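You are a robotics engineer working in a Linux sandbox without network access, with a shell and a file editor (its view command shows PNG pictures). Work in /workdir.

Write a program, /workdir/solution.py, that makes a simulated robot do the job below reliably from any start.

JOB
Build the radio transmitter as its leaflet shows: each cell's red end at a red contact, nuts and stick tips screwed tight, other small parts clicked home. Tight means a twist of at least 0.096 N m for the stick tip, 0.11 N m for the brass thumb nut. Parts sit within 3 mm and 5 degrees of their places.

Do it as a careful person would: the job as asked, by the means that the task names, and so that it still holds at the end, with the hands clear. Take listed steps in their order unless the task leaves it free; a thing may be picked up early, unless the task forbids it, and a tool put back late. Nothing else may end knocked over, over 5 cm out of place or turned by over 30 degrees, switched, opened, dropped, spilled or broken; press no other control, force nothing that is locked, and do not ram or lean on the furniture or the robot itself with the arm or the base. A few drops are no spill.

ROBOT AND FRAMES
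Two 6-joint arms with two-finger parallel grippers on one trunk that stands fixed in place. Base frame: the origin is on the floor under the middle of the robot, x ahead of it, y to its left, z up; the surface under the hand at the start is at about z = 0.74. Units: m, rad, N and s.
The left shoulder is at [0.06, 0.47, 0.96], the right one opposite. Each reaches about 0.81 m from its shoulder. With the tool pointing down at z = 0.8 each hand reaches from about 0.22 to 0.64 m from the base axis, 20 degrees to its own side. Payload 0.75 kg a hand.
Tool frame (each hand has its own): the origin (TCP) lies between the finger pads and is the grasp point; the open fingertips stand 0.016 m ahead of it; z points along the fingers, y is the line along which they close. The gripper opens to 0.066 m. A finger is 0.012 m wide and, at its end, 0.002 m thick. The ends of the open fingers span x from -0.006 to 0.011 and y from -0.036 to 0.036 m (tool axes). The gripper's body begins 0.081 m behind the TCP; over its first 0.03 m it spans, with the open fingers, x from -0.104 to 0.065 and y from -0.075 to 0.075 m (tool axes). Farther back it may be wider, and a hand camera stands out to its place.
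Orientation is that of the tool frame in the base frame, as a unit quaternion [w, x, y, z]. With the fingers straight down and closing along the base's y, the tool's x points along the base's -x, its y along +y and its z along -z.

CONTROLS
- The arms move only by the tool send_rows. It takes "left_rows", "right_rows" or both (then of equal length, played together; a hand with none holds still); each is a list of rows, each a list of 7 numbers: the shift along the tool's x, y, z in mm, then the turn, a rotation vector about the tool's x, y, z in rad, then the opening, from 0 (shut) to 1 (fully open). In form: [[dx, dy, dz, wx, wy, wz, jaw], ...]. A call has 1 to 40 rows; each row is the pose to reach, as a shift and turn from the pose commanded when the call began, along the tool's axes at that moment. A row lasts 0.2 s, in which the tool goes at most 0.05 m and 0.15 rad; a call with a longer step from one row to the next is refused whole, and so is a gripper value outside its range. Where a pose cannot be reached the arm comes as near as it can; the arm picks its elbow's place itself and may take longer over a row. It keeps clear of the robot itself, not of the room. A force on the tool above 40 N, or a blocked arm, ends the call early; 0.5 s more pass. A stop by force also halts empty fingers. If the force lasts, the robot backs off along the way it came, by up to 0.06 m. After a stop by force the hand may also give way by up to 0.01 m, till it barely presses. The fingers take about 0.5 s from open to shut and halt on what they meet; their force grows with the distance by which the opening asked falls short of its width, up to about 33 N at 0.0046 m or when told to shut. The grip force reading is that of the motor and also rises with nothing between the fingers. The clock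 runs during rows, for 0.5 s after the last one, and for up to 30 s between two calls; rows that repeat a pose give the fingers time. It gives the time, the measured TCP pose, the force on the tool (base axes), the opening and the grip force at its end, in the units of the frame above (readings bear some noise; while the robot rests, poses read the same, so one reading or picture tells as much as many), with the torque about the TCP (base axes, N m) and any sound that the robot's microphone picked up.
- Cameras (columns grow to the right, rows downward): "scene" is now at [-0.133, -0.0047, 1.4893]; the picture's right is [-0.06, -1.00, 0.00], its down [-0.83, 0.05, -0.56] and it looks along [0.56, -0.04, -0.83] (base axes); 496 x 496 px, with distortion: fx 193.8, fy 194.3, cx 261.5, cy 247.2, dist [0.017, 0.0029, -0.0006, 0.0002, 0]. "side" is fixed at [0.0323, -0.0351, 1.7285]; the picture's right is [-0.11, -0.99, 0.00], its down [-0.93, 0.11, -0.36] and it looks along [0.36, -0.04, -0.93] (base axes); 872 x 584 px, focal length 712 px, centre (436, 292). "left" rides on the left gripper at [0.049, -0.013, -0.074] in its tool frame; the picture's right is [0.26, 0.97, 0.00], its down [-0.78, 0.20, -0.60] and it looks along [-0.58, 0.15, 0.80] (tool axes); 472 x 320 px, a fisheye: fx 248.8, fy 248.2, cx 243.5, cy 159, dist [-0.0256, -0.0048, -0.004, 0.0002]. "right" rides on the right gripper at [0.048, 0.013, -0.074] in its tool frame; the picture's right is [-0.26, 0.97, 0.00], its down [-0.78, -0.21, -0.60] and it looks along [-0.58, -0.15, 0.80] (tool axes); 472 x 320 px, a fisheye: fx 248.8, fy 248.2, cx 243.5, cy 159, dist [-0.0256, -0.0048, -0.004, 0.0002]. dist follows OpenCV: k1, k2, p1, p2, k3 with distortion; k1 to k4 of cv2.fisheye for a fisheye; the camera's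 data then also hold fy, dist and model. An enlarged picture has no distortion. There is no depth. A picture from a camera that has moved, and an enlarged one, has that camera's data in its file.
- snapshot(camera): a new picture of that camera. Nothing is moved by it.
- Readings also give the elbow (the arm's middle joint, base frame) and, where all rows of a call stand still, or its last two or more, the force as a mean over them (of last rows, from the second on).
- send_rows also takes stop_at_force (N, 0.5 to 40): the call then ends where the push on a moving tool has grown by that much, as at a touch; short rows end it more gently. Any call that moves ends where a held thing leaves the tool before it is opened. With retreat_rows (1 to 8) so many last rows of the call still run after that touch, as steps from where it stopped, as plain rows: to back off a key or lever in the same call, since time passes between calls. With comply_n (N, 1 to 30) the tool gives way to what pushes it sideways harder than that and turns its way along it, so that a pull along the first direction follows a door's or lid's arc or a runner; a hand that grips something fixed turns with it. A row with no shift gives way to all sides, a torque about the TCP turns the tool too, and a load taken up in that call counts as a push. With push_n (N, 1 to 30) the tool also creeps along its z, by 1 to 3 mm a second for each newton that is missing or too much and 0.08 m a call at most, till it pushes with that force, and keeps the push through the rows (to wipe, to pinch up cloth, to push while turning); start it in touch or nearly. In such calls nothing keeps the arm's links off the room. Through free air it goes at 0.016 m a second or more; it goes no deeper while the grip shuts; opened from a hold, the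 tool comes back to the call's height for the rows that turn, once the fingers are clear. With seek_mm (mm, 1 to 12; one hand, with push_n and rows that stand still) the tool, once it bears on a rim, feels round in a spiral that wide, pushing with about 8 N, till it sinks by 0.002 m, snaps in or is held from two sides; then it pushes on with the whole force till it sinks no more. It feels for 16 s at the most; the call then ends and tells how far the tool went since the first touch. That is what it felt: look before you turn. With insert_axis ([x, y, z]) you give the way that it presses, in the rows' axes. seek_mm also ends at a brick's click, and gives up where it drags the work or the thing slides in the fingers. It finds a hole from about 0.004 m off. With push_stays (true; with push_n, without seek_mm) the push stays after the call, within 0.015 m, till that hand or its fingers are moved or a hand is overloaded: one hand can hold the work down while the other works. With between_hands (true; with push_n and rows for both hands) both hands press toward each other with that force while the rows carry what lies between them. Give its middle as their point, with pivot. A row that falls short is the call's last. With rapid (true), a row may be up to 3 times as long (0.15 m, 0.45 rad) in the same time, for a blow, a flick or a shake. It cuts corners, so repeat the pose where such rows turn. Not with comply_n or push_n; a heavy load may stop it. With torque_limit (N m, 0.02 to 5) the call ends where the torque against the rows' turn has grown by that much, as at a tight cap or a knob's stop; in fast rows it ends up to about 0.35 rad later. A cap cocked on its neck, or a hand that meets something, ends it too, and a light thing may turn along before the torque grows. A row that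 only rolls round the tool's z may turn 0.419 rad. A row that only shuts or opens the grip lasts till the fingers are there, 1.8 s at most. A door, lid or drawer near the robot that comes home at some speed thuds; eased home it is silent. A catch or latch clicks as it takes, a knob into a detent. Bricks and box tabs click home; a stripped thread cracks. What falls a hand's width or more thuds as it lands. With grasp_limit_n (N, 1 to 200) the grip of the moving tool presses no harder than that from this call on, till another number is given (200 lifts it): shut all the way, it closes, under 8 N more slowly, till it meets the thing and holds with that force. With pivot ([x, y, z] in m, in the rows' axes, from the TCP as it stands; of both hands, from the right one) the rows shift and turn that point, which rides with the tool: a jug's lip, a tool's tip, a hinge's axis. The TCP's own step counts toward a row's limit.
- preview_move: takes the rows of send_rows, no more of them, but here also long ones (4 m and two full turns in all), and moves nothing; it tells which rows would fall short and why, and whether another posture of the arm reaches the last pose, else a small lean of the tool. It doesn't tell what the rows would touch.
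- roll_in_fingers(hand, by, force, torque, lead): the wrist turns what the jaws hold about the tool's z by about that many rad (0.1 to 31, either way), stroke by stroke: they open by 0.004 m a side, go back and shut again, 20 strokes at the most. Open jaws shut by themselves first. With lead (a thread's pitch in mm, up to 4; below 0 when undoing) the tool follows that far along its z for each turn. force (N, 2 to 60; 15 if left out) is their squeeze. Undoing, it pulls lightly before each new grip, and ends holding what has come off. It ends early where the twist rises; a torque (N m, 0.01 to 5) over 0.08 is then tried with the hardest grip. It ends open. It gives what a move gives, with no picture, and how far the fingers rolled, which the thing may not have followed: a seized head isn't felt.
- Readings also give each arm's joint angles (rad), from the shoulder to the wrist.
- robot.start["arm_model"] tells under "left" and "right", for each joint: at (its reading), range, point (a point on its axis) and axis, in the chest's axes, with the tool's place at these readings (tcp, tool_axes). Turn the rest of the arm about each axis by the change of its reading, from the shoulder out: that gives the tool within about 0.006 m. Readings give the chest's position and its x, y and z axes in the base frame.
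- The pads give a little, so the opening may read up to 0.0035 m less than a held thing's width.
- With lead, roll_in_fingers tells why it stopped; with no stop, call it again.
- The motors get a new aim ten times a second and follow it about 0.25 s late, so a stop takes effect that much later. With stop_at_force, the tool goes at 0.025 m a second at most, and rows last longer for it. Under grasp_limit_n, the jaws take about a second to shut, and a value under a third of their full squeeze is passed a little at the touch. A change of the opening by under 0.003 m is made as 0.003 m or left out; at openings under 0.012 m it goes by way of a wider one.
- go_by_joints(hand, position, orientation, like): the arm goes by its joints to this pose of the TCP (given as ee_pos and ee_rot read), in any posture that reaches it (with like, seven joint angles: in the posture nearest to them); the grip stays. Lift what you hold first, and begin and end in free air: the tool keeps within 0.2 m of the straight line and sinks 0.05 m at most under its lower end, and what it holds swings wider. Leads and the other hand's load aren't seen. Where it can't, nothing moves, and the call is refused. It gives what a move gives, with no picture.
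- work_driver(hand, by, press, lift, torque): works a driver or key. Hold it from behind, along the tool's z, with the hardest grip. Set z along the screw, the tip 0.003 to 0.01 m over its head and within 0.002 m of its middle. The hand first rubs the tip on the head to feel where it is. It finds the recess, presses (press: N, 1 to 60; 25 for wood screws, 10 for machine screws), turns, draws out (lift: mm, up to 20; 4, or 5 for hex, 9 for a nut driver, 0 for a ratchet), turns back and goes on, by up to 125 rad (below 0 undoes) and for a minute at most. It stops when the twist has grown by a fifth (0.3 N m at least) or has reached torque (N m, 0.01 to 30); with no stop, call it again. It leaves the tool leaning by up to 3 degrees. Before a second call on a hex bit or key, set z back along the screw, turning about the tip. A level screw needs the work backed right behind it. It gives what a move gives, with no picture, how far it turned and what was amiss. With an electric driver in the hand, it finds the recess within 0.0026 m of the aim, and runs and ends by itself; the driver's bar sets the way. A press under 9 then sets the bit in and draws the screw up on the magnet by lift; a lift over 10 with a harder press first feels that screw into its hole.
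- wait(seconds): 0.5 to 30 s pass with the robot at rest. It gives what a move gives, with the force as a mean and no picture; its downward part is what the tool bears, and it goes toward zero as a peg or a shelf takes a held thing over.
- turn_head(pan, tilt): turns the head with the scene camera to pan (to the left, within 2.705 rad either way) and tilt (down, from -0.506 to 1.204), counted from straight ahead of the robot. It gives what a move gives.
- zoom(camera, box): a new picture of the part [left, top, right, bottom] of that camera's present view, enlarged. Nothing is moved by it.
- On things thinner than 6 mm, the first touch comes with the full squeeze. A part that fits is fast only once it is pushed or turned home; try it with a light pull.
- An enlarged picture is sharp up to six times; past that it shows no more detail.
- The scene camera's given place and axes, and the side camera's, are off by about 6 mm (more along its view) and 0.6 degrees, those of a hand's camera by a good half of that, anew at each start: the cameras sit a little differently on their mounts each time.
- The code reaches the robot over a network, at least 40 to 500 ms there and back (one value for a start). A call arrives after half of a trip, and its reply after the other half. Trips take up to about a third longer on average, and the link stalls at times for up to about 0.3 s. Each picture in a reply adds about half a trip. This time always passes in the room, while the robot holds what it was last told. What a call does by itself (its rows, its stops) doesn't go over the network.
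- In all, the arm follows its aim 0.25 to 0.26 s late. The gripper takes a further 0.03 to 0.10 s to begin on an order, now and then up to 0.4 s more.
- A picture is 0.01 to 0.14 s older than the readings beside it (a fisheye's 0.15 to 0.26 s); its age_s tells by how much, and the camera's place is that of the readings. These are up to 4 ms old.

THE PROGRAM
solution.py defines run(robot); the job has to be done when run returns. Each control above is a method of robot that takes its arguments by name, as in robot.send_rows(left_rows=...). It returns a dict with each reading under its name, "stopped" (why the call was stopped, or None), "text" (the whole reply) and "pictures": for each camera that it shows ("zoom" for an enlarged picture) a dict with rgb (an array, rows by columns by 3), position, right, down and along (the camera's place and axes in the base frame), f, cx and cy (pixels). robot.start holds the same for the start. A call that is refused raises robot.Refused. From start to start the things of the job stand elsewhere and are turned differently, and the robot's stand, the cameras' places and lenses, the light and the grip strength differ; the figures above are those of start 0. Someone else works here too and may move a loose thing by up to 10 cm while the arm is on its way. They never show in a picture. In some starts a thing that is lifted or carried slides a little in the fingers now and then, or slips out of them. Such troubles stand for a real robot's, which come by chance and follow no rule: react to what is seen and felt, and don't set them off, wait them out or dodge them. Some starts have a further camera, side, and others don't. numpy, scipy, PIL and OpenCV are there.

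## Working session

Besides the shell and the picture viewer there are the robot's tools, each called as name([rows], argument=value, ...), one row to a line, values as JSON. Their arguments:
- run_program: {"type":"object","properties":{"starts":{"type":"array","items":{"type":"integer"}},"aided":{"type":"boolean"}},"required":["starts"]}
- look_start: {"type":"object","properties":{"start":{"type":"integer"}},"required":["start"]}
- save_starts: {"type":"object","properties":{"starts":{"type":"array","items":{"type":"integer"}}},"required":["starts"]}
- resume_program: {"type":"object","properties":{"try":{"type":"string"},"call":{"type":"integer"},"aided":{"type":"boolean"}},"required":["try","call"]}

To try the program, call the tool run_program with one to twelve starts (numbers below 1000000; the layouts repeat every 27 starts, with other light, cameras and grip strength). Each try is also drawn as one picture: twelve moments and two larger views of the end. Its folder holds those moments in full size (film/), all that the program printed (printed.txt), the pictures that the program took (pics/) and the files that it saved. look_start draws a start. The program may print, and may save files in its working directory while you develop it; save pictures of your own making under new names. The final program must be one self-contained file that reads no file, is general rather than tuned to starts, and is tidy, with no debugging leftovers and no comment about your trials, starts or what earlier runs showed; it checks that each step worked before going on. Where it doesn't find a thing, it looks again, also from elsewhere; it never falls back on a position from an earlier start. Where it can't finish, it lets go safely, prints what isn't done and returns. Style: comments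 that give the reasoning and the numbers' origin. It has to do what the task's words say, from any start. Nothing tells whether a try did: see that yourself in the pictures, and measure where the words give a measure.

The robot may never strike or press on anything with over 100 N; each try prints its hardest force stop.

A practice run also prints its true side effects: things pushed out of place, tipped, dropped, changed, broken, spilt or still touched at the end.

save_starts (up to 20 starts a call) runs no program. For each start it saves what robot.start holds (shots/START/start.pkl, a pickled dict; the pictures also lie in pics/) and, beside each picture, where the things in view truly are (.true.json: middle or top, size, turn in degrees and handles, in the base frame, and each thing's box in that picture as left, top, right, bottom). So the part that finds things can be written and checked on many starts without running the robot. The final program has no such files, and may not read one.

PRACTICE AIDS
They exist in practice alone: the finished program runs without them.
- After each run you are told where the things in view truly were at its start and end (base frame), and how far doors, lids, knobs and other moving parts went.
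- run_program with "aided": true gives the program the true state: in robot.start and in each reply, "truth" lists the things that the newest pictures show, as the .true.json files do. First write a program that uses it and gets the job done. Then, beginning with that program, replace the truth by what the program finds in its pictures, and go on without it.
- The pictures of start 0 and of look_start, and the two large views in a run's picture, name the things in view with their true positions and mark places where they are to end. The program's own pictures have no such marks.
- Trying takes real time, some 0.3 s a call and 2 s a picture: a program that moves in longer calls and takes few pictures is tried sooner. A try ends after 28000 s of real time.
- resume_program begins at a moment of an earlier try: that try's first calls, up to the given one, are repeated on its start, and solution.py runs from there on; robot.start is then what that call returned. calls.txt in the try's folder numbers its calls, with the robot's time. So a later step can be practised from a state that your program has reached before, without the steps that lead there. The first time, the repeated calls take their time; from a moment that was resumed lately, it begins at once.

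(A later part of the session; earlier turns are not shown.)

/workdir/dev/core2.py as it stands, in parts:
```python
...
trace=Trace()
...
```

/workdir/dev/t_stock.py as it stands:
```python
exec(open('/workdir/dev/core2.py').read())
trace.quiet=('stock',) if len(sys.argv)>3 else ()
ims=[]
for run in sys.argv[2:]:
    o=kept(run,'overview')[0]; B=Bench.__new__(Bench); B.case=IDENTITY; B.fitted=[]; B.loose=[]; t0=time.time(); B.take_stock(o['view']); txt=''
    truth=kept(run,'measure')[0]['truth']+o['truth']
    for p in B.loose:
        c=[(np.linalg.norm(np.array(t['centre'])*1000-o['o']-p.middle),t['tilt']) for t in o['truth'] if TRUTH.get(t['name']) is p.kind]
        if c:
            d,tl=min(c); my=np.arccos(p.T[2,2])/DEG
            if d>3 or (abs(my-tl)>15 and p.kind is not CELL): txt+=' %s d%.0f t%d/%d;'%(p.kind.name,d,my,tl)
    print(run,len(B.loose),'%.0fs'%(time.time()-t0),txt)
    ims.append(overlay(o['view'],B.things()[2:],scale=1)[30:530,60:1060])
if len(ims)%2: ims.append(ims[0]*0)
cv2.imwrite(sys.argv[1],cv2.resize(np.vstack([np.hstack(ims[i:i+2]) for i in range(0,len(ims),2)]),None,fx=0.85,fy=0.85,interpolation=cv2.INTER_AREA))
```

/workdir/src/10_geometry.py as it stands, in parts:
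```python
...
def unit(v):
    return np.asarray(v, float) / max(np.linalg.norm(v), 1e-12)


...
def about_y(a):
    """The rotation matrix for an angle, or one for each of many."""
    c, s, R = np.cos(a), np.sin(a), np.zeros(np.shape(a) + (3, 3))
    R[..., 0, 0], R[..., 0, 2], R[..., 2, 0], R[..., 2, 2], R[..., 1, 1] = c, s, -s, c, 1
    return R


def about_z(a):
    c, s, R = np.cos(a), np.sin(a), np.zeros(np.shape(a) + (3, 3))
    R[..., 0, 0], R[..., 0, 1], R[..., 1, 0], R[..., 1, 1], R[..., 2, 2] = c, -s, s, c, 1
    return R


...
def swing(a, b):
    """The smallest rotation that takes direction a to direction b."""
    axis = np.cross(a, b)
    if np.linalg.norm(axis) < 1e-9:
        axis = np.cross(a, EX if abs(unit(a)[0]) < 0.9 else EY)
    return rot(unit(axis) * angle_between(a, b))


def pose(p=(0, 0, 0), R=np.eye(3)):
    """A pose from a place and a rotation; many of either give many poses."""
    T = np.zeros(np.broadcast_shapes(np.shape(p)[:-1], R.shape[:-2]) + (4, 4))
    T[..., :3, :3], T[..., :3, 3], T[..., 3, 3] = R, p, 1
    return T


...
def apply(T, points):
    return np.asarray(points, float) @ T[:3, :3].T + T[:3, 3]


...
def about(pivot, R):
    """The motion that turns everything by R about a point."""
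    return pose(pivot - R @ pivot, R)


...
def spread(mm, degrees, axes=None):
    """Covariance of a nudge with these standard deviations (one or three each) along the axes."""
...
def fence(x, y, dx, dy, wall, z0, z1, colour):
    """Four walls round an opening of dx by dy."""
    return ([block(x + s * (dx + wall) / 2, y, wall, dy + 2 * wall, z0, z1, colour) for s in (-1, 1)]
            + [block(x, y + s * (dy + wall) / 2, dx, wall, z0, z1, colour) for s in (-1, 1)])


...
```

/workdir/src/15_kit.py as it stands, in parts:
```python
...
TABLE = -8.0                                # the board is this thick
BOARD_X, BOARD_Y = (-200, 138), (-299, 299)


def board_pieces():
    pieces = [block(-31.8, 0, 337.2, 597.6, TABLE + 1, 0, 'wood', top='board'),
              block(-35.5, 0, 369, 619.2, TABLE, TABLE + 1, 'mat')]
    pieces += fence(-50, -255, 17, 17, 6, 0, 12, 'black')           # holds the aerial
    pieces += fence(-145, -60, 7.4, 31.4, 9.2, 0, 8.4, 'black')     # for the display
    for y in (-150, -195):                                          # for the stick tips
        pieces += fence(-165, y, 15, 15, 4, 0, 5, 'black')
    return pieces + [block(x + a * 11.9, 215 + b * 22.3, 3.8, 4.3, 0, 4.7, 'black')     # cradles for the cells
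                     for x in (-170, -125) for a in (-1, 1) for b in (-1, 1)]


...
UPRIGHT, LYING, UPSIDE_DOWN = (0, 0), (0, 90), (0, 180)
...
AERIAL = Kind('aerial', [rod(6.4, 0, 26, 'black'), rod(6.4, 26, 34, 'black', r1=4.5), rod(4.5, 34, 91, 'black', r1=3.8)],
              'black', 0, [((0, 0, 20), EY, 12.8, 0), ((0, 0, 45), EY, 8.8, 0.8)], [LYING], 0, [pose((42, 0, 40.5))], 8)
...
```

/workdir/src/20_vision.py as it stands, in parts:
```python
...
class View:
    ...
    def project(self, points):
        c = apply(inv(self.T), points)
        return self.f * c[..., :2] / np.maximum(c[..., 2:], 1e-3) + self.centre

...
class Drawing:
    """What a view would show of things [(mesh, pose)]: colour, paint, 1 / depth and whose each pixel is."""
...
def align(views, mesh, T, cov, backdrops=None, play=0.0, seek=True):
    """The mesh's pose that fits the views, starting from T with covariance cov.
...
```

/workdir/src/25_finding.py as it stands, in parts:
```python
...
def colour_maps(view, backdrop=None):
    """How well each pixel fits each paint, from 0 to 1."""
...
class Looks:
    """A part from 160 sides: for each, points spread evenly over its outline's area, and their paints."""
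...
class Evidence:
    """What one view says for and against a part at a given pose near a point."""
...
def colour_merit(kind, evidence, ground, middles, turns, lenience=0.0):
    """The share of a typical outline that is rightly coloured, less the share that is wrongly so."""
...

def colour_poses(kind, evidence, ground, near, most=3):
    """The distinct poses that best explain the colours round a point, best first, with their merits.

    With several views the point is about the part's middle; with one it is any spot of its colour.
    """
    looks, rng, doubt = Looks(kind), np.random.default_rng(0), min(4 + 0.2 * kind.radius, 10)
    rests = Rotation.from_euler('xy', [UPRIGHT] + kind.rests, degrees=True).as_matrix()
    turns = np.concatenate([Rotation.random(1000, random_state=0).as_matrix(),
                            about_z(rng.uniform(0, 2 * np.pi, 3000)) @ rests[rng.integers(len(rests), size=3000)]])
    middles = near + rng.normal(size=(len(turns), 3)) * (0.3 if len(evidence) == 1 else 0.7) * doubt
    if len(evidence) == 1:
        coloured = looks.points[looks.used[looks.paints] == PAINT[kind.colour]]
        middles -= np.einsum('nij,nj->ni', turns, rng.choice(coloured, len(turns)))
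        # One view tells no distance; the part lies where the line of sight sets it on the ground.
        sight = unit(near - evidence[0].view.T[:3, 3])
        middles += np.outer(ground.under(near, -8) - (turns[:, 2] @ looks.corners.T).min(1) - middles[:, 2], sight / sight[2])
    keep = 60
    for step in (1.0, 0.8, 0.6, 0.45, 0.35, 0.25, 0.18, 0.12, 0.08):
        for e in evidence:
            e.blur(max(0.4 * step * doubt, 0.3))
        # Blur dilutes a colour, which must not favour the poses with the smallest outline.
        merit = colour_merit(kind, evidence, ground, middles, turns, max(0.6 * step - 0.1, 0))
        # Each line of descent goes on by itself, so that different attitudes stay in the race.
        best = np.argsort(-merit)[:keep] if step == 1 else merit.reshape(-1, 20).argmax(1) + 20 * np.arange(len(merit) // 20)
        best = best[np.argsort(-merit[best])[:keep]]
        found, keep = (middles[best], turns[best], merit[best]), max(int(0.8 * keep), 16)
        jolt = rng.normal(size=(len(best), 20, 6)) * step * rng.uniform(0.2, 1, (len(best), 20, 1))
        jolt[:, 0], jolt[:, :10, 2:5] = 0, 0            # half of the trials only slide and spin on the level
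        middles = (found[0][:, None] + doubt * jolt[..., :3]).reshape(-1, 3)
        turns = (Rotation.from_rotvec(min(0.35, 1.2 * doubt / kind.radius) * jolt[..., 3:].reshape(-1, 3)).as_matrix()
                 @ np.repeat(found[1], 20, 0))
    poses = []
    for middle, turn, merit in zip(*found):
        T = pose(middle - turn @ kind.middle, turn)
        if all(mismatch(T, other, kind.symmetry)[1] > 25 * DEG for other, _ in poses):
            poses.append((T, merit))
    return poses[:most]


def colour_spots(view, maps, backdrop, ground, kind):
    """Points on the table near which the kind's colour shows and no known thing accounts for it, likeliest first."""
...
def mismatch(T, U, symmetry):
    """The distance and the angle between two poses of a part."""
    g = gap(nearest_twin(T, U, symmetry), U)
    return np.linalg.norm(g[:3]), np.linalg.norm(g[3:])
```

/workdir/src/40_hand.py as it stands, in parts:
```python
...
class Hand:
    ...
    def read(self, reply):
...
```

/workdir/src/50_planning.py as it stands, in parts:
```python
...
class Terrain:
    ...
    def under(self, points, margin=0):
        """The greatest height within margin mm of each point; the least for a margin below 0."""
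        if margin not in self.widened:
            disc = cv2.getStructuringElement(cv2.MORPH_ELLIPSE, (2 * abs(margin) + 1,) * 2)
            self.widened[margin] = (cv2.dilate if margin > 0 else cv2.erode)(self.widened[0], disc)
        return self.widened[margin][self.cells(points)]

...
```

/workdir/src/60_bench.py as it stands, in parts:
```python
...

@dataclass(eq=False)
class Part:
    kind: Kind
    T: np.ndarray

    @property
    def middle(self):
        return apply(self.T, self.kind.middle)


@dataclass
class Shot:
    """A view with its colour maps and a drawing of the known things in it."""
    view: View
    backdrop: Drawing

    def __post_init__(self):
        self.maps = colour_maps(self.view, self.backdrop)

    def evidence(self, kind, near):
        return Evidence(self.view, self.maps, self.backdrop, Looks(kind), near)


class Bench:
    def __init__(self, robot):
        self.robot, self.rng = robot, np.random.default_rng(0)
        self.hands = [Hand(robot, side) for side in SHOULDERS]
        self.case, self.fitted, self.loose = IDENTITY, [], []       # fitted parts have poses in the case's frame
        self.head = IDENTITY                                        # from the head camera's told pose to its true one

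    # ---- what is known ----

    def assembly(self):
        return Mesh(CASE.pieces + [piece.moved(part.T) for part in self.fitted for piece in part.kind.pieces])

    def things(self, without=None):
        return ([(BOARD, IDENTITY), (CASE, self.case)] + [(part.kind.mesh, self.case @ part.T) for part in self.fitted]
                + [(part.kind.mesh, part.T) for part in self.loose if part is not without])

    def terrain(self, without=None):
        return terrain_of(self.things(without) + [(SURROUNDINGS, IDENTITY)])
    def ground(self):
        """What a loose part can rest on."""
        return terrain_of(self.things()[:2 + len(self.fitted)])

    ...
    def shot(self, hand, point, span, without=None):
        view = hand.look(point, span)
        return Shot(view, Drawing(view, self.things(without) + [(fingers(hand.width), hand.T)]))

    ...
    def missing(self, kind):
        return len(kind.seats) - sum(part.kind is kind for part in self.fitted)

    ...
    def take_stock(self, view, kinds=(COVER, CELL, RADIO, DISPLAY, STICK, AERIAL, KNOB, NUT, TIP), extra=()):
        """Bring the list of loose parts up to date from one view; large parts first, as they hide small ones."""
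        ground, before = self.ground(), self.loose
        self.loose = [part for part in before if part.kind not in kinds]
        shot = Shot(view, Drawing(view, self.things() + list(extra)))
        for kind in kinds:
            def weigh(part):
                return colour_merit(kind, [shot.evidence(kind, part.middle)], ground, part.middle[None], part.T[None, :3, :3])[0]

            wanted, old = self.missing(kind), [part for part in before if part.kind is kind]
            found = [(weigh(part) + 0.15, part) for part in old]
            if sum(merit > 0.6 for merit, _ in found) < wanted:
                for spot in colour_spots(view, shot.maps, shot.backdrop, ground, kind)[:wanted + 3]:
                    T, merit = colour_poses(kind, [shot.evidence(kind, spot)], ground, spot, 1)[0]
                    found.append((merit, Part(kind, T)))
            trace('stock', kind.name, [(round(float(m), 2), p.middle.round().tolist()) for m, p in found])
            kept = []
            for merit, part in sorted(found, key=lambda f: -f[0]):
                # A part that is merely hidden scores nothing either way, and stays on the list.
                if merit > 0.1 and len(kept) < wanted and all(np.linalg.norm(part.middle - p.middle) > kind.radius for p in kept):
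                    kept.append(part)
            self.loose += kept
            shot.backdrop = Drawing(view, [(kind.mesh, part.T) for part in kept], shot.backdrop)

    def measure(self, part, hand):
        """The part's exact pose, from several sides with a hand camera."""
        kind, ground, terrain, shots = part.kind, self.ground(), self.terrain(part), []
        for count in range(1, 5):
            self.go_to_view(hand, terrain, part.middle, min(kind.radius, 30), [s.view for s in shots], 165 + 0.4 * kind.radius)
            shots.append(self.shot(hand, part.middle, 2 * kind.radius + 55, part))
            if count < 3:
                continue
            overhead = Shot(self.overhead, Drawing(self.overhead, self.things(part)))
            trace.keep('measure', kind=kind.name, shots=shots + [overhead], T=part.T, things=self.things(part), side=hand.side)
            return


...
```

View /tmp/m.png

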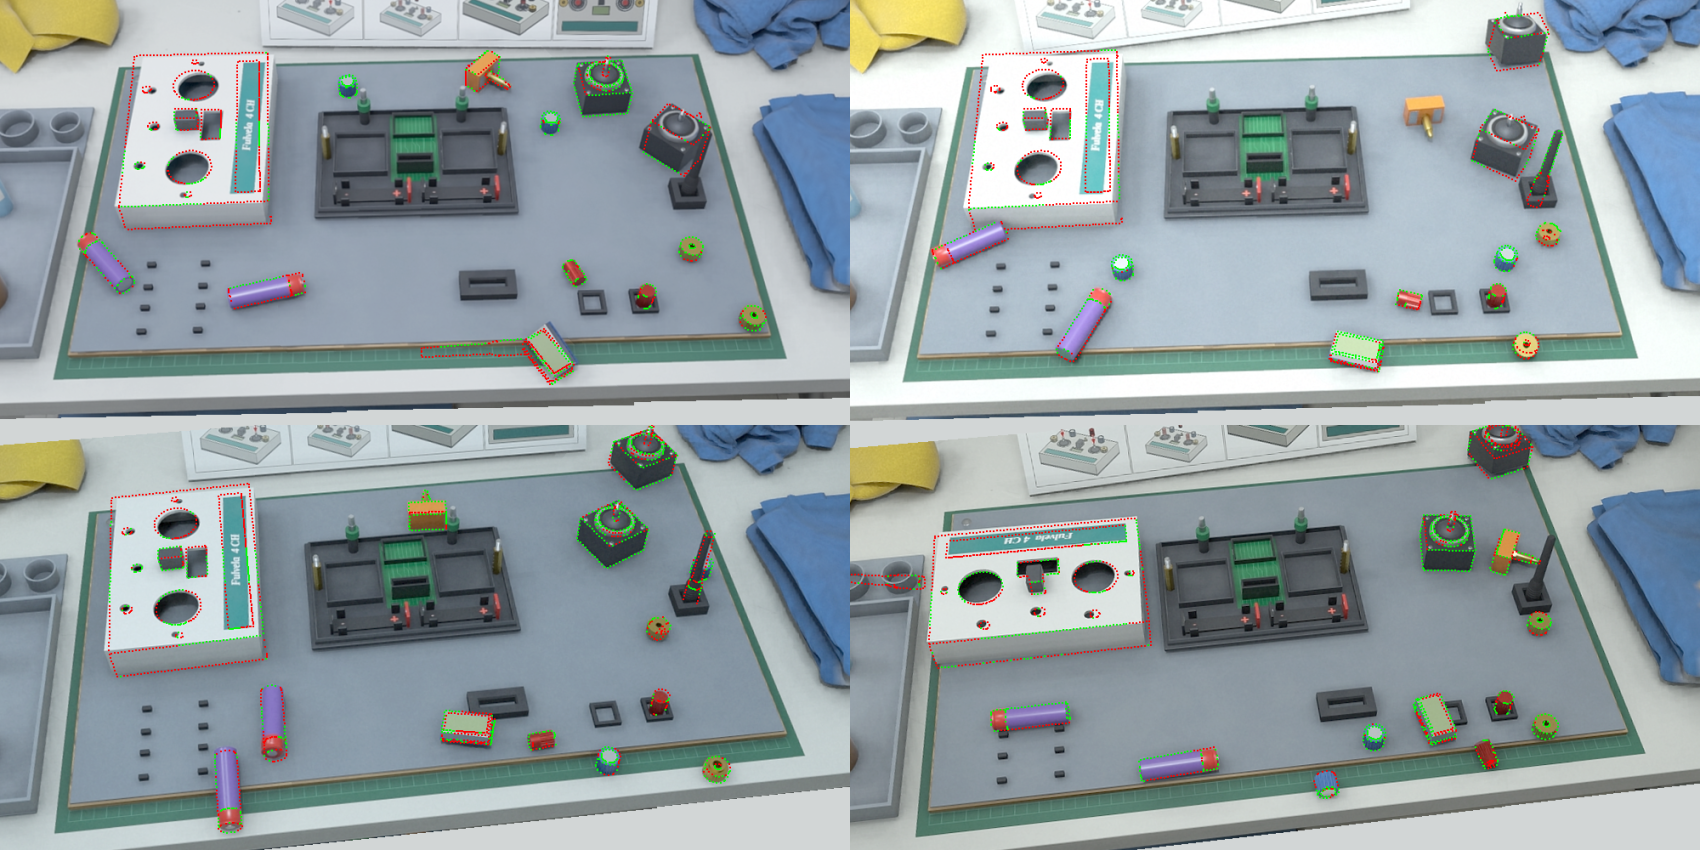

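```bash
cd /workdir && cat dev/core.py | sed -n '/def load(run)/,$p'; cat mont.py; ls runs; ls shots | head -50
```

```text
def load(run): return pickle.load(open(f'/workdir/runs/{run}/log.pkl','rb'))
def pic(l): return list(l['r']['pictures'].values())[0]
def q2R(q): return Rotation.from_quat([q[1],q[2],q[3],q[0]]).as_matrix()
def orth(R):
    u,s,v=np.linalg.svd(R); return u@v
def mkview(p,origin=(0,0,0),half=0.0):
    return View(p['rgb'],p['f'],p['cx']-half,p['cy']-half,pose(np.array(p['position'])*1000-origin,orth(np.c_[p['right'],p['down'],p['along']])))
def toolpose(r,h,origin=(0,0,0)): return pose(np.array(r[h+'_ee_pos'])*1000-origin,q2R(r[h+'_ee_rot']))
def overlay(v,things,back=None,scale=2,gamma=0.65,crop=None):
    im=(255*(v.rgb[...,::-1]/255.)**gamma).astype(np.uint8)
    im=cv2.resize(im,None,fx=scale,fy=scale,interpolation=cv2.INTER_CUBIC)
    for i,(m,T) in enumerate(things):
        b=Drawing(v,[t for j,t in enumerate(things) if j!=i],back)
        e=Edges(v,m,T,Drawing(v,[(m,T)],b),7,3000)
        if not e.count: continue
        f,s=e.nearest_step(np.zeros(e.count),1.5)
        for p,ff,ss in zip(e.pixels,f,s):
            q=np.round((p+0.5)*scale-0.5).astype(int)
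            im[q[1]:q[1]+2,q[0]:q[0]+2]=(0,255,0) if ss>0.35 and abs(ff)<1.3 else (0,0,255)
    return im
def refine(builder,P,groups,fixed=(),iters=4,widths=(2.5,1.8,1.3,1.0,1.0,1.0),sig=1.0,verbose=True):
    """groups: list of dict(views,T,cov,backs). Returns refined P; T's are updated."""
    names=[k for k in P if k not in fixed]; P=dict(P); P0=dict(P)
    for g in groups: g.setdefault('T0',g['T'])
    for it in range(iters):
        M=Mesh(builder(P)); dE=np.array([(Mesh(builder({**P,k:P[k]+0.01})).ends-M.ends)/0.01 for k in names])
        n=len(names); A=np.eye(n)/sig**2*0.2; b=np.array([P0[k]-P[k] for k in names])/sig**2*0.2; keep=[]; hits=0;cnt=0; ss=0
        w0=widths[min(it,len(widths)-1)]
        for g in groups:
            T=g['T']; pr=np.linalg.inv(g['cov']+1e-12*np.eye(6)); H=pr.copy(); r=pr@gap(T,g['T0']); B=np.zeros((6,n))
            for v,bk in zip(g['views'],g['backs']):
                e=Edges(v,M,T,Drawing(v,[(M,T)],bk),int(max(7,3*w0)),2000)
                if not e.count: continue
                mv,J=e.offsets(T); f,s=e.nearest_step(mv,w0); w=s/(1+(f/(0.7*w0))**2)**2/1.5**2
                dl=dE[:,e.edge,0]*(1-e.share[:,None])+dE[:,e.edge,1]*e.share[:,None]
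                Jp=np.einsum('knc,nc->nk',dl@T[:3,:3].T,J[:,:3])
                H+=J.T*w@J; r+=J.T@(w*f); B+=J.T*w@Jp; A+=Jp.T*w@Jp; b+=Jp.T@(w*f)
                ok=(s>0.35)&(abs(f)<1.3); hits+=ok.sum(); cnt+=e.count; ss+=(f[ok]**2).sum()
            Hi=np.linalg.inv(H); A-=B.T@Hi@B; b-=B.T@Hi@r; keep.append((Hi,r,B))
        d=np.linalg.solve(A,b)*1.0; sd=np.sqrt(np.diag(np.linalg.inv(A)))
        for k,x in zip(names,d): P[k]+=x
        for g,(Hi,r,B) in zip(groups,keep): g['T']=nudged(g['T'],Hi@(r-B@d))
        if verbose: print(it,'match %.3f rms %.3f maxstep %.2f'%(hits/cnt,np.sqrt(ss/hits),abs(d).max()))
    print(', '.join('%s=%.2f%s'%(k,P[k],'' if s<0.1 else '(%.1f)'%s) for k,s in zip(names,sd)))
    return P
JI=[0,1,3,4,5,6]
def chain(am,q):
    """returns joint points, axes (6) and tool pose in base frame (mm)"""
    T=np.eye(4); P=[];A=[]
    for j,qq in zip(JI,q):
        p=np.array(am['point'][j])*1000+[0,0,960]; a=unit(am['axis'][j])
        P.append(apply(T,p)); A.append(T[:3,:3]@a)
        T=T@about(p,rot(a*(qq-am['at'][j])))
    return np.array(P),np.array(A),T@pose(np.array(am['tcp'])*1000+[0,0,960],orth(np.array(am['tool_axes']).T))
def fuse(r,h):
    q=np.array(r[h+'_joint angles'])[JI]*JOINT_SIGNS[h]
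    g=gap(forward(q),toolpose(r,h,SHOULDERS[h])); w=np.r_[np.ones(3)/0.2,np.ones(3)/0.0008]
    A=np.vstack([jacobian(q)*w[:,None],np.eye(6)/0.0006])
    return q+np.linalg.lstsq(A,np.r_[g*w,np.zeros(6)],rcond=None)[0]
def plot(series,w=470,h=260,title='',lines=True):
    im=np.full((h,w,3),255,np.uint8); X=np.concatenate([s[0] for s in series]);Y=np.concatenate([s[1] for s in series])
    x0,x1,y0,y1=X.min(),X.max()+1e-9,Y.min(),Y.max()+1e-9
    f=lambda x,y:(int(35+(x-x0)/(x1-x0)*(w-45)),int(h-20-(y-y0)/(y1-y0)*(h-35)))
    for a,b,ax in((x0,x1,0),(y0,y1,1)):
        st=10**np.floor(np.log10((b-a)/2)); st*=2 if (b-a)/st>10 else 1
        for v in np.arange(np.ceil(a/st)*st,b,st):
            cv2.line(im,f(v,y0) if ax==0 else f(x0,v),f(v,y1) if ax==0 else f(x1,v),(220,220,220)); cv2.putText(im,'%g'%round(v,4),(f(v,y0)[0]-8,h-5) if ax==0 else (1,f(x0,v)[1]+3),0,0.35,(0,0,0))
    for s,c in zip(series,[(200,0,0),(0,0,220),(0,150,0),(0,140,220),(160,0,160),(90,90,90)]*3):
        P=[f(x,y) for x,y in zip(*s)]
        for a,b in zip(P,P[1:]):
            if lines: cv2.line(im,a,b,c)
        for a in P: cv2.circle(im,a,2,c,-1)
    cv2.putText(im,title,(45,12),0,0.45,(0,0,0)); return im
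class Spy:
    """robot wrapper that logs"""
    def __init__(s,robot): s.robot=robot; s.start=robot.start; s.Refused=robot.Refused; s.log=[]; s.truth=robot.start.get('truth')
    def __getattr__(s,name):
        def f(**k):
            r=getattr(s.robot,name)(**k); s.log.append(dict(name=name,k=k,r={a:b for a,b in r.items() if a!='pictures'}))
            if r.get('truth'): s.truth=r['truth']
            return r
        return f
def tool_R(yaw,tilt=0,roll=0): return about_z(yaw*DEG)@about_y(-tilt*DEG)@rot([roll*DEG,0,0])@np.diag([-1.,1,-1])
def true_bench(start):
    aer=[t for t in start['truth'] if t['name']=='transmitter aerial'][0]
    return pose(np.round(np.array(aer['centre'])*1000)-[435,-275,794]+[485,-20,748])
def vdump(v): return dict(rgb=v.rgb,f=v.f,cx=v.centre[0],cy=v.centre[1],T=v.T.copy())
def vload(d): return View(d['rgb'],d['f'],d['cx'],d['cy'],d['T'].copy())
def view_pose(hand,target,dist,yaw,tilt,roll=0,lean=0.3):
    R=tool_R(yaw,tilt,roll); M=pose((0,0,0),R)@hand.model.mount
    return pose(target-dist*(M[:3,:3]@unit([0,-lean,1]))-M[:3,3],R)
def okpose(hand,T,zmin=65):
    q=hand.model.joints(T)
    low=apply(T,[[-104,25,-81],[-104,-25,-81],[65,25,-70],[65,-25,-70],[0,75,-81],[0,-75,-81],[0,36,16],[0,-36,16]])
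    return np.all(q>JOINT_LOW+0.1) and np.all(q<JOINT_HIGH-0.1) and q[2]>0.5 and q[4]>0.3 and low[:,2].min()>zmin and low[:,0].max()<140
import sys,cv2,numpy as np
def mont(ims,cols,out,w=None):
    ims=[cv2.imread(i) if isinstance(i,str) else i for i in ims]
    if w: ims=[cv2.resize(i,(w,round(i.shape[0]*w/i.shape[1])),interpolation=cv2.INTER_AREA if i.shape[1]>w else cv2.INTER_CUBIC) for i in ims]
    H=max(i.shape[0] for i in ims);W=max(i.shape[1] for i in ims)
    rows=(len(ims)+cols-1)//cols
    M=np.zeros((H*rows,W*cols,3),np.uint8)
    for k,i in enumerate(ims): M[k//cols*H:k//cols*H+i.shape[0],k%cols*W:k%cols*W+i.shape[1]]=i
    cv2.imwrite(out,M)
if __name__=='__main__':
    mont(sys.argv[4:],int(sys.argv[2]),sys.argv[1],int(sys.argv[3]) or None)
003_start0
005_start0
006_start0
006_start1
006_start27
007_start0
008_start0
009_start0
010_start0
011_start0
012_start1
013_start1
013_start4
014_start1
015_start1
016_start1
017_start1
018_start1
019_start1
020_start1
021_start1
022_start1
023_start1
024_start1
025_start1
026_start29
026_start39
026_start40
026_start44
026_start47
026_start48
026_start52
026_start53
026_start54
026_start57
027_start1
028_start102
028_start106
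028_start107
028_start81
028_start83
028_start84
028_start93
028_start98
029_start1
0
1
10
100
1001
11
12
123456
13
14
15
16
17
18
19
2
20
21
22
23
24
25
26
27
3
30
4
48
5
5003
53
6
7
77777
8
9
999999
```

```bash
cd /workdir && python - <<'E'
import re
s=open('src/25_finding.py').read()
old=s[s.index('def colour_poses('):s.index('    keep = 60\n')]
new='''def colour_poses(kind, evidence, ground, near, guess=None, most=3):
    """The distinct poses that best explain the colours round a point, best first.

    With several views the point is about the part's middle; with one it is any spot of its colour.
    With a guess, the part leans up to about 25 degrees from that pose, on the same footing.
    """
    looks, rng, doubt = Looks(kind), np.random.default_rng(0), min(4 + 0.2 * kind.radius, 10)
    rests = Rotation.from_euler('xy', [UPRIGHT] + kind.rests, degrees=True).as_matrix()
    turns = np.concatenate([Rotation.random(1000, random_state=0).as_matrix(),
                            about_z(rng.uniform(0, 2 * np.pi, 3000)) @ rests[rng.integers(len(rests), size=3000)]])
    middles = near + rng.normal(size=(len(turns), 3)) * (0.3 if len(evidence) == 1 else 0.7) * doubt
    if guess is not None:
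        turns = Rotation.from_rotvec(rng.normal(size=(1500, 3)) * 12 * DEG).as_matrix() @ guess[:3, :3]
        middles = guess[:3, 3] + turns @ kind.middle + rng.normal(size=(len(turns), 3)) * (1.5, 1.5, 0)
    elif len(evidence) == 1:
        coloured = looks.points[looks.used[looks.paints] == PAINT[kind.colour]]
        middles -= np.einsum('nij,nj->ni', turns, rng.choice(coloured, len(turns)))
        # One view tells no distance; the part lies where the line of sight sets it on the ground.
        sight = unit(near - evidence[0].view.T[:3, 3])
        middles += np.outer(ground.under(near, -8) - (turns[:, 2] @ looks.corners.T).min(1) - middles[:, 2], sight / sight[2])
'''
s=s.replace(old,new)
s=s.replace('''    for middle, turn, merit in zip(*found):
        T = pose(middle - turn @ kind.middle, turn)
        if all(mismatch(T, other, kind.symmetry)[1] > 25 * DEG for other, _ in poses):
            poses.append((T, merit))
''','''    for middle, turn in zip(*found):
        T = pose(middle - turn @ kind.middle, turn)
        if all(mismatch(T, other, kind.symmetry)[1] > 25 * DEG for other in poses):
            poses.append(T)
''').replace("found, keep = (middles[best], turns[best], merit[best]), max(int(0.8 * keep), 16)","found, keep = (middles[best], turns[best]), max(int(0.8 * keep), 16)")
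s+='''

@dataclass
class Shot:
    """A view with its colour maps and a drawing of the known things in it."""
    view: View
    backdrop: Drawing

    def __post_init__(self):
        self.maps = colour_maps(self.view, self.backdrop)

    def evidence(self, kind, near):
        return Evidence(self.view, self.maps, self.backdrop, Looks(kind), near)


def fit_in(shots, mesh, T, cov, play=0.0, seek=True):
    return align([shot.view for shot in shots], mesh, T, cov, [shot.backdrop for shot in shots], play, seek)


def merit_of(kind, shots, ground, T):
    middle = apply(T, kind.middle)
    return colour_merit(kind, [shot.evidence(kind, middle) for shot in shots], ground, middle[None], T[None, :3, :3])[0]


def at_rest(kind, ground, T, eye):
    """The nearest pose in which the part stands or lies flat on the ground, moved along a line of sight."""
    R, middle = T[:3, :3], apply(T, kind.middle)
    up = min(np.vstack([np.eye(3), -np.eye(3)] if kind.symmetry else [EZ, -EZ, unit(R[2] * (1, 1, 0))]), key=lambda u: -u @ R[2])
    R = swing(R @ up, EZ) @ R
    sight = unit(middle - eye)
    middle = middle + sight / sight[2] * (ground.under(middle, -3) - ((kind.corners - kind.middle) @ R[2]).min() - middle[2])
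    return pose(middle - R @ kind.middle, R)


def sharpened(kind, shots, ground, poses):
    """Of some rough poses the best, once each is fitted to the edges: its score (2 if perfect) and the pose."""
    eye, size, found = shots[0].view.T[:3, 3], 1.5 + 0.04 * kind.radius, []
    for T in poses:
        trials = [(T, spread(size, np.degrees(1.3 * size / kind.radius)), 0)]
        if len(shots) == 1:
            # In one view a tilt is hard to tell from a shift, and most parts do lie flat.
            flat = at_rest(kind, ground, T, eye)
            trials += [(flat, spread([size, size, 0.5], [0.3, 0.3, np.degrees(1.5 * size / kind.radius)]), 0.05)]
        for start, cov, bonus in trials:
            fit = fit_in(shots, kind.mesh, start, cov, 0.8 * (len(shots) > 1))
            found.append((merit_of(kind, shots, ground, fit.T) + fit.match + bonus, fit.T))
    trace('sharpened', kind.name, [(round(float(m), 2), int(np.arccos(T[2, 2]) / DEG)) for m, T in found])
    return max(found, key=lambda f: f[0])


def turned_over(kind, T):
    """A round part end for end in the same place."""
    return T @ about(kind.middle, about_y(np.pi))
'''
open('src/25_finding.py','w').write(s)
s=open('src/60_bench.py').read()
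s=s.replace(s[s.index('@dataclass\nclass Shot'):s.index('class Bench')],'')
old=s[s.index('        for kind in kinds:\n            def weigh'):s.index('    def measure(')]
new='''        for kind in kinds:
            wanted = self.missing(kind)
            # A part that is merely hidden scores nothing either way, and stays on the list.
            found = [(merit_of(kind, [shot], ground, part.T) + 0.75, part) for part in before if part.kind is kind]
            if sum(score > 1.15 for score, _ in found) < wanted:
                trials = [(spot, None) for spot in colour_spots(view, shot.maps, shot.backdrop, ground, kind)[:wanted + 3]]
                for spot, guess in trials + [(apply(AERIAL_HOLDER, kind.middle), AERIAL_HOLDER)] * (kind is AERIAL):
                    poses = colour_poses(kind, [shot.evidence(kind, spot)], ground, spot, guess)
                    if merit_of(kind, [shot], ground, poses[0]) > 0.05:
                        score, T = sharpened(kind, [shot], ground, poses)
                        found.append((score, Part(kind, T)))
            trace('stock', kind.name, [(round(float(m), 2), p.middle.round().tolist()) for m, p in found])
            kept = []
            for score, part in sorted(found, key=lambda f: -f[0]):
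                if score > 0.6 and len(kept) < wanted and all(np.linalg.norm(part.middle - p.middle) > kind.radius for p in kept):
                    kept.append(part)
            self.loose += kept
            shot.backdrop = Drawing(view, [(kind.mesh, part.T) for part in kept], shot.backdrop)

'''
s=s.replace(old,new)
open('src/60_bench.py','w').write(s)
s=open('src/15_kit.py').read()
s=s.replace("BOARD_X, BOARD_Y = (-200, 138), (-299, 299)\n","BOARD_X, BOARD_Y = (-200, 138), (-299, 299)\nAERIAL_HOLDER = pose((-50, -255, 1))\n")
s=s.replace("fence(-50, -255, 17, 17, 6, 0, 12, 'black')           # holds the aerial","fence(*AERIAL_HOLDER[:2, 3], 17, 17, 6, 0, 12, 'black')")
open('src/15_kit.py','w').write(s)
E
sed -i "s/trace.quiet=('stock',)/trace.quiet=('stock','sharpened')/" dev/t_stock.py
(python dev/t_stock.py /tmp/m.png 028_start81 028_start83 028_start102 028_start107 > /tmp/a.txt 2>&1 &  python dev/t_stock.py /tmp/m2.png 028_start84 028_start93 028_start98 028_start106 > /tmp/b.txt 2>&1; wait); cat /tmp/a.txt /tmp/b.txt
```

```text
028_start81 14 17s  display d8 t5/48; aerial d5 t0/0;
028_start83 14 13s  cell d3 t90/133; stick unit d6 t89/17; aerial d47 t89/0;
028_start102 14 11s  cell d6 t97/14; aerial d56 t87/0;
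028_start107 14 13s  trim knob d3 t89/90; stick tip d2 t82/57;
028_start84 14 16s  cell d4 t90/0;
028_start93 14 14s  cell d8 t90/0; aerial d49 t89/0; stick tip d3 t90/66;
028_start98 13 11s  thumb nut d5 t89/0;
028_start106 14 12s 
```

```bash
cd /workdir && sed -i "s/trace.quiet=('stock','sharpened') if len(sys.argv)>3 else ()/trace.quiet=('stock','sharpened') if len(sys.argv)>3 else ('sharpened',)/" dev/t_stock.py; python dev/t_stock.py /tmp/m3.png 028_start83 | grep -E "aerial|stick unit"; python dev/t_stock.py /tmp/m3.png 028_start93 | grep -E "aerial|stick unit"; python - <<'E'
import cv2,numpy as np
a=cv2.imread('/tmp/m.png');b=cv2.imread('/tmp/m2.png')
ims=[]
for im in (a,b):
    H,W=im.shape[0]//2,im.shape[1]//2
    for r in (0,1):
        for c in (0,1): ims.append(im[r*H:(r+1)*H,c*W+W//2+60:(c+1)*W])
cv2.imwrite('/tmp/m3.png',np.vstack([np.hstack(ims[:4]),np.hstack(ims[4:])]))
E
```

```text
   0 stock stick unit [(1.32, [148.0, -265.0, 24.0]), (1.7, [4.0, -231.0, 28.0])]
   0 stock aerial [(1.4, [-25.0, -267.0, 8.0]), (0.77, [-208.0, 136.0, -1.0]), (0.7, [-208.0, -2.0, -1.0]), (0.57, [-208.0, -158.0, -1.0]), (1.15, [-53.0, -254.0, 46.0])]
028_start83 14 9s  cell d3 t90/133; stick unit d6 t89/17; aerial d47 t89/0;
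   0 stock stick unit [(1.74, [-76.0, -144.0, 28.0]), (1.66, [30.0, -258.0, 28.0])]
   0 stock aerial [(0.87, [-210.0, 115.0, 3.0]), (1.16, [-24.0, -268.0, 6.0]), (0.91, [-209.0, -13.0, -1.0]), (0.88, [-208.0, -121.0, -1.0]), (1.11, [-50.0, -255.0, 46.0])]
028_start93 14 12s  cell d8 t90/0; aerial d49 t89/0; stick tip d3 t90/66;
```

View /tmp/m3.png

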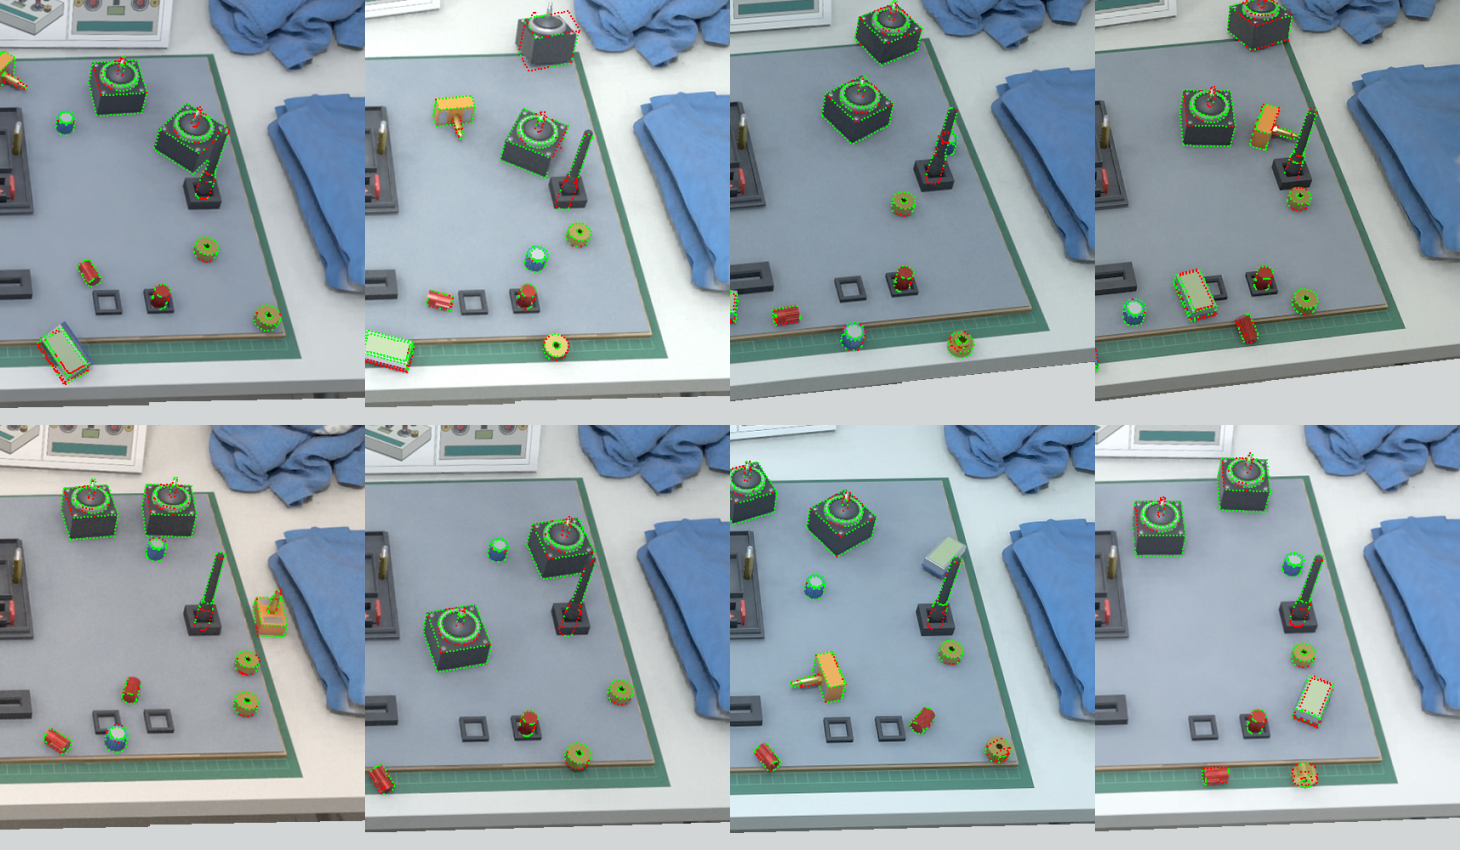

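```bash
cd /workdir && cat > /tmp/wb.py <<'E'
exec(open('/workdir/dev/core2.py').read())
def chroma(v,mask):
    log=np.log(v.smooth+12); return np.array([np.median((log[...,0]-log[...,1])[mask]),np.median((log[...,2]-log[...,1])[mask]),np.median(v.smooth.mean(2)[mask])])
for run in '81 83 84 93 98 102 106 107'.split():
    K=kept('028_start'+run); o=[k for k in K if k['tag']=='overview'][0]; v=o['view']; d=Drawing(v,[(BOARD,IDENTITY),(CASE,IDENTITY)])
    b=chroma(v,d.paint==PAINT['board']); 
    t=[t for t in o['truth'] if t['name']=='display module'][0]; p=v.project(np.array(t['centre'])*1000-o['o']+[0,0,8]).astype(int); m=np.zeros(d.paint.shape,bool); m[p[1]-3:p[1]+4,p[0]-3:p[0]+4]=1
    c=chroma(v,m)
    hs={s:np.median([chroma(sh,Drawing(sh,[(BOARD,IDENTITY),(CASE,IDENTITY)]).paint==PAINT['board']) for k in K if k['tag']=='measure' and k['side']==s and k['kind'] in('cell','trim knob','thumb nut') for sh in k['shots'][:2]],0) for s in('left','right')}
    print(run,b,c,(c-b)[:2],hs['left'],hs['right'])
E
python /tmp/wb.py 2>&1 | grep -v Warn
```

```text
  return _methods._mean(a, axis=axis, dtype=dtype,
  ret = ret.dtype.type(ret / rcount)
81 [ -0.11   0.12 122.37] [ -0.12  -0.15 140.44] [-0.01 -0.28] [ -0.13   0.11 119.41] [ -0.12   0.15 139.61]
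83 [ -0.12   0.08 162.18] [ -0.15  -0.3  189.87] [-0.03 -0.38] [ -0.08   0.06 110.77] [ -0.12   0.08 115.05]
84 [ -0.02   0.04 133.43] [ -0.06  -0.32 163.72] [-0.03 -0.37] nan [ -0.09   0.07 123.09]
93 [ -0.1    0.1  126.31] [ -0.14  -0.28 148.26] [-0.03 -0.39] [ -0.09   0.1  106.44] [ -0.07   0.09 116.56]
98 [ -0.2    0.14 135.61] [ -0.23  -0.24 149.62] [-0.04 -0.38] [ -0.13   0.12 117.2 ] [ -0.09   0.08 121.81]
102 [ -0.15   0.12 111.48] [ -0.19  -0.28 134.53] [-0.04 -0.4 ] [ -0.1    0.07 110.89] [-0.11  0.06 91.9 ]
106 [ -0.11   0.11 147.56] [ -0.14  -0.26 171.28] [-0.04 -0.37] nan [ -0.1    0.08 118.81]
107 [ -0.11   0.07 110.49] [ -0.16  -0.34 127.81] [-0.05 -0.41] [-0.08  0.06 96.73] [-0.09  0.07 94.27]
```

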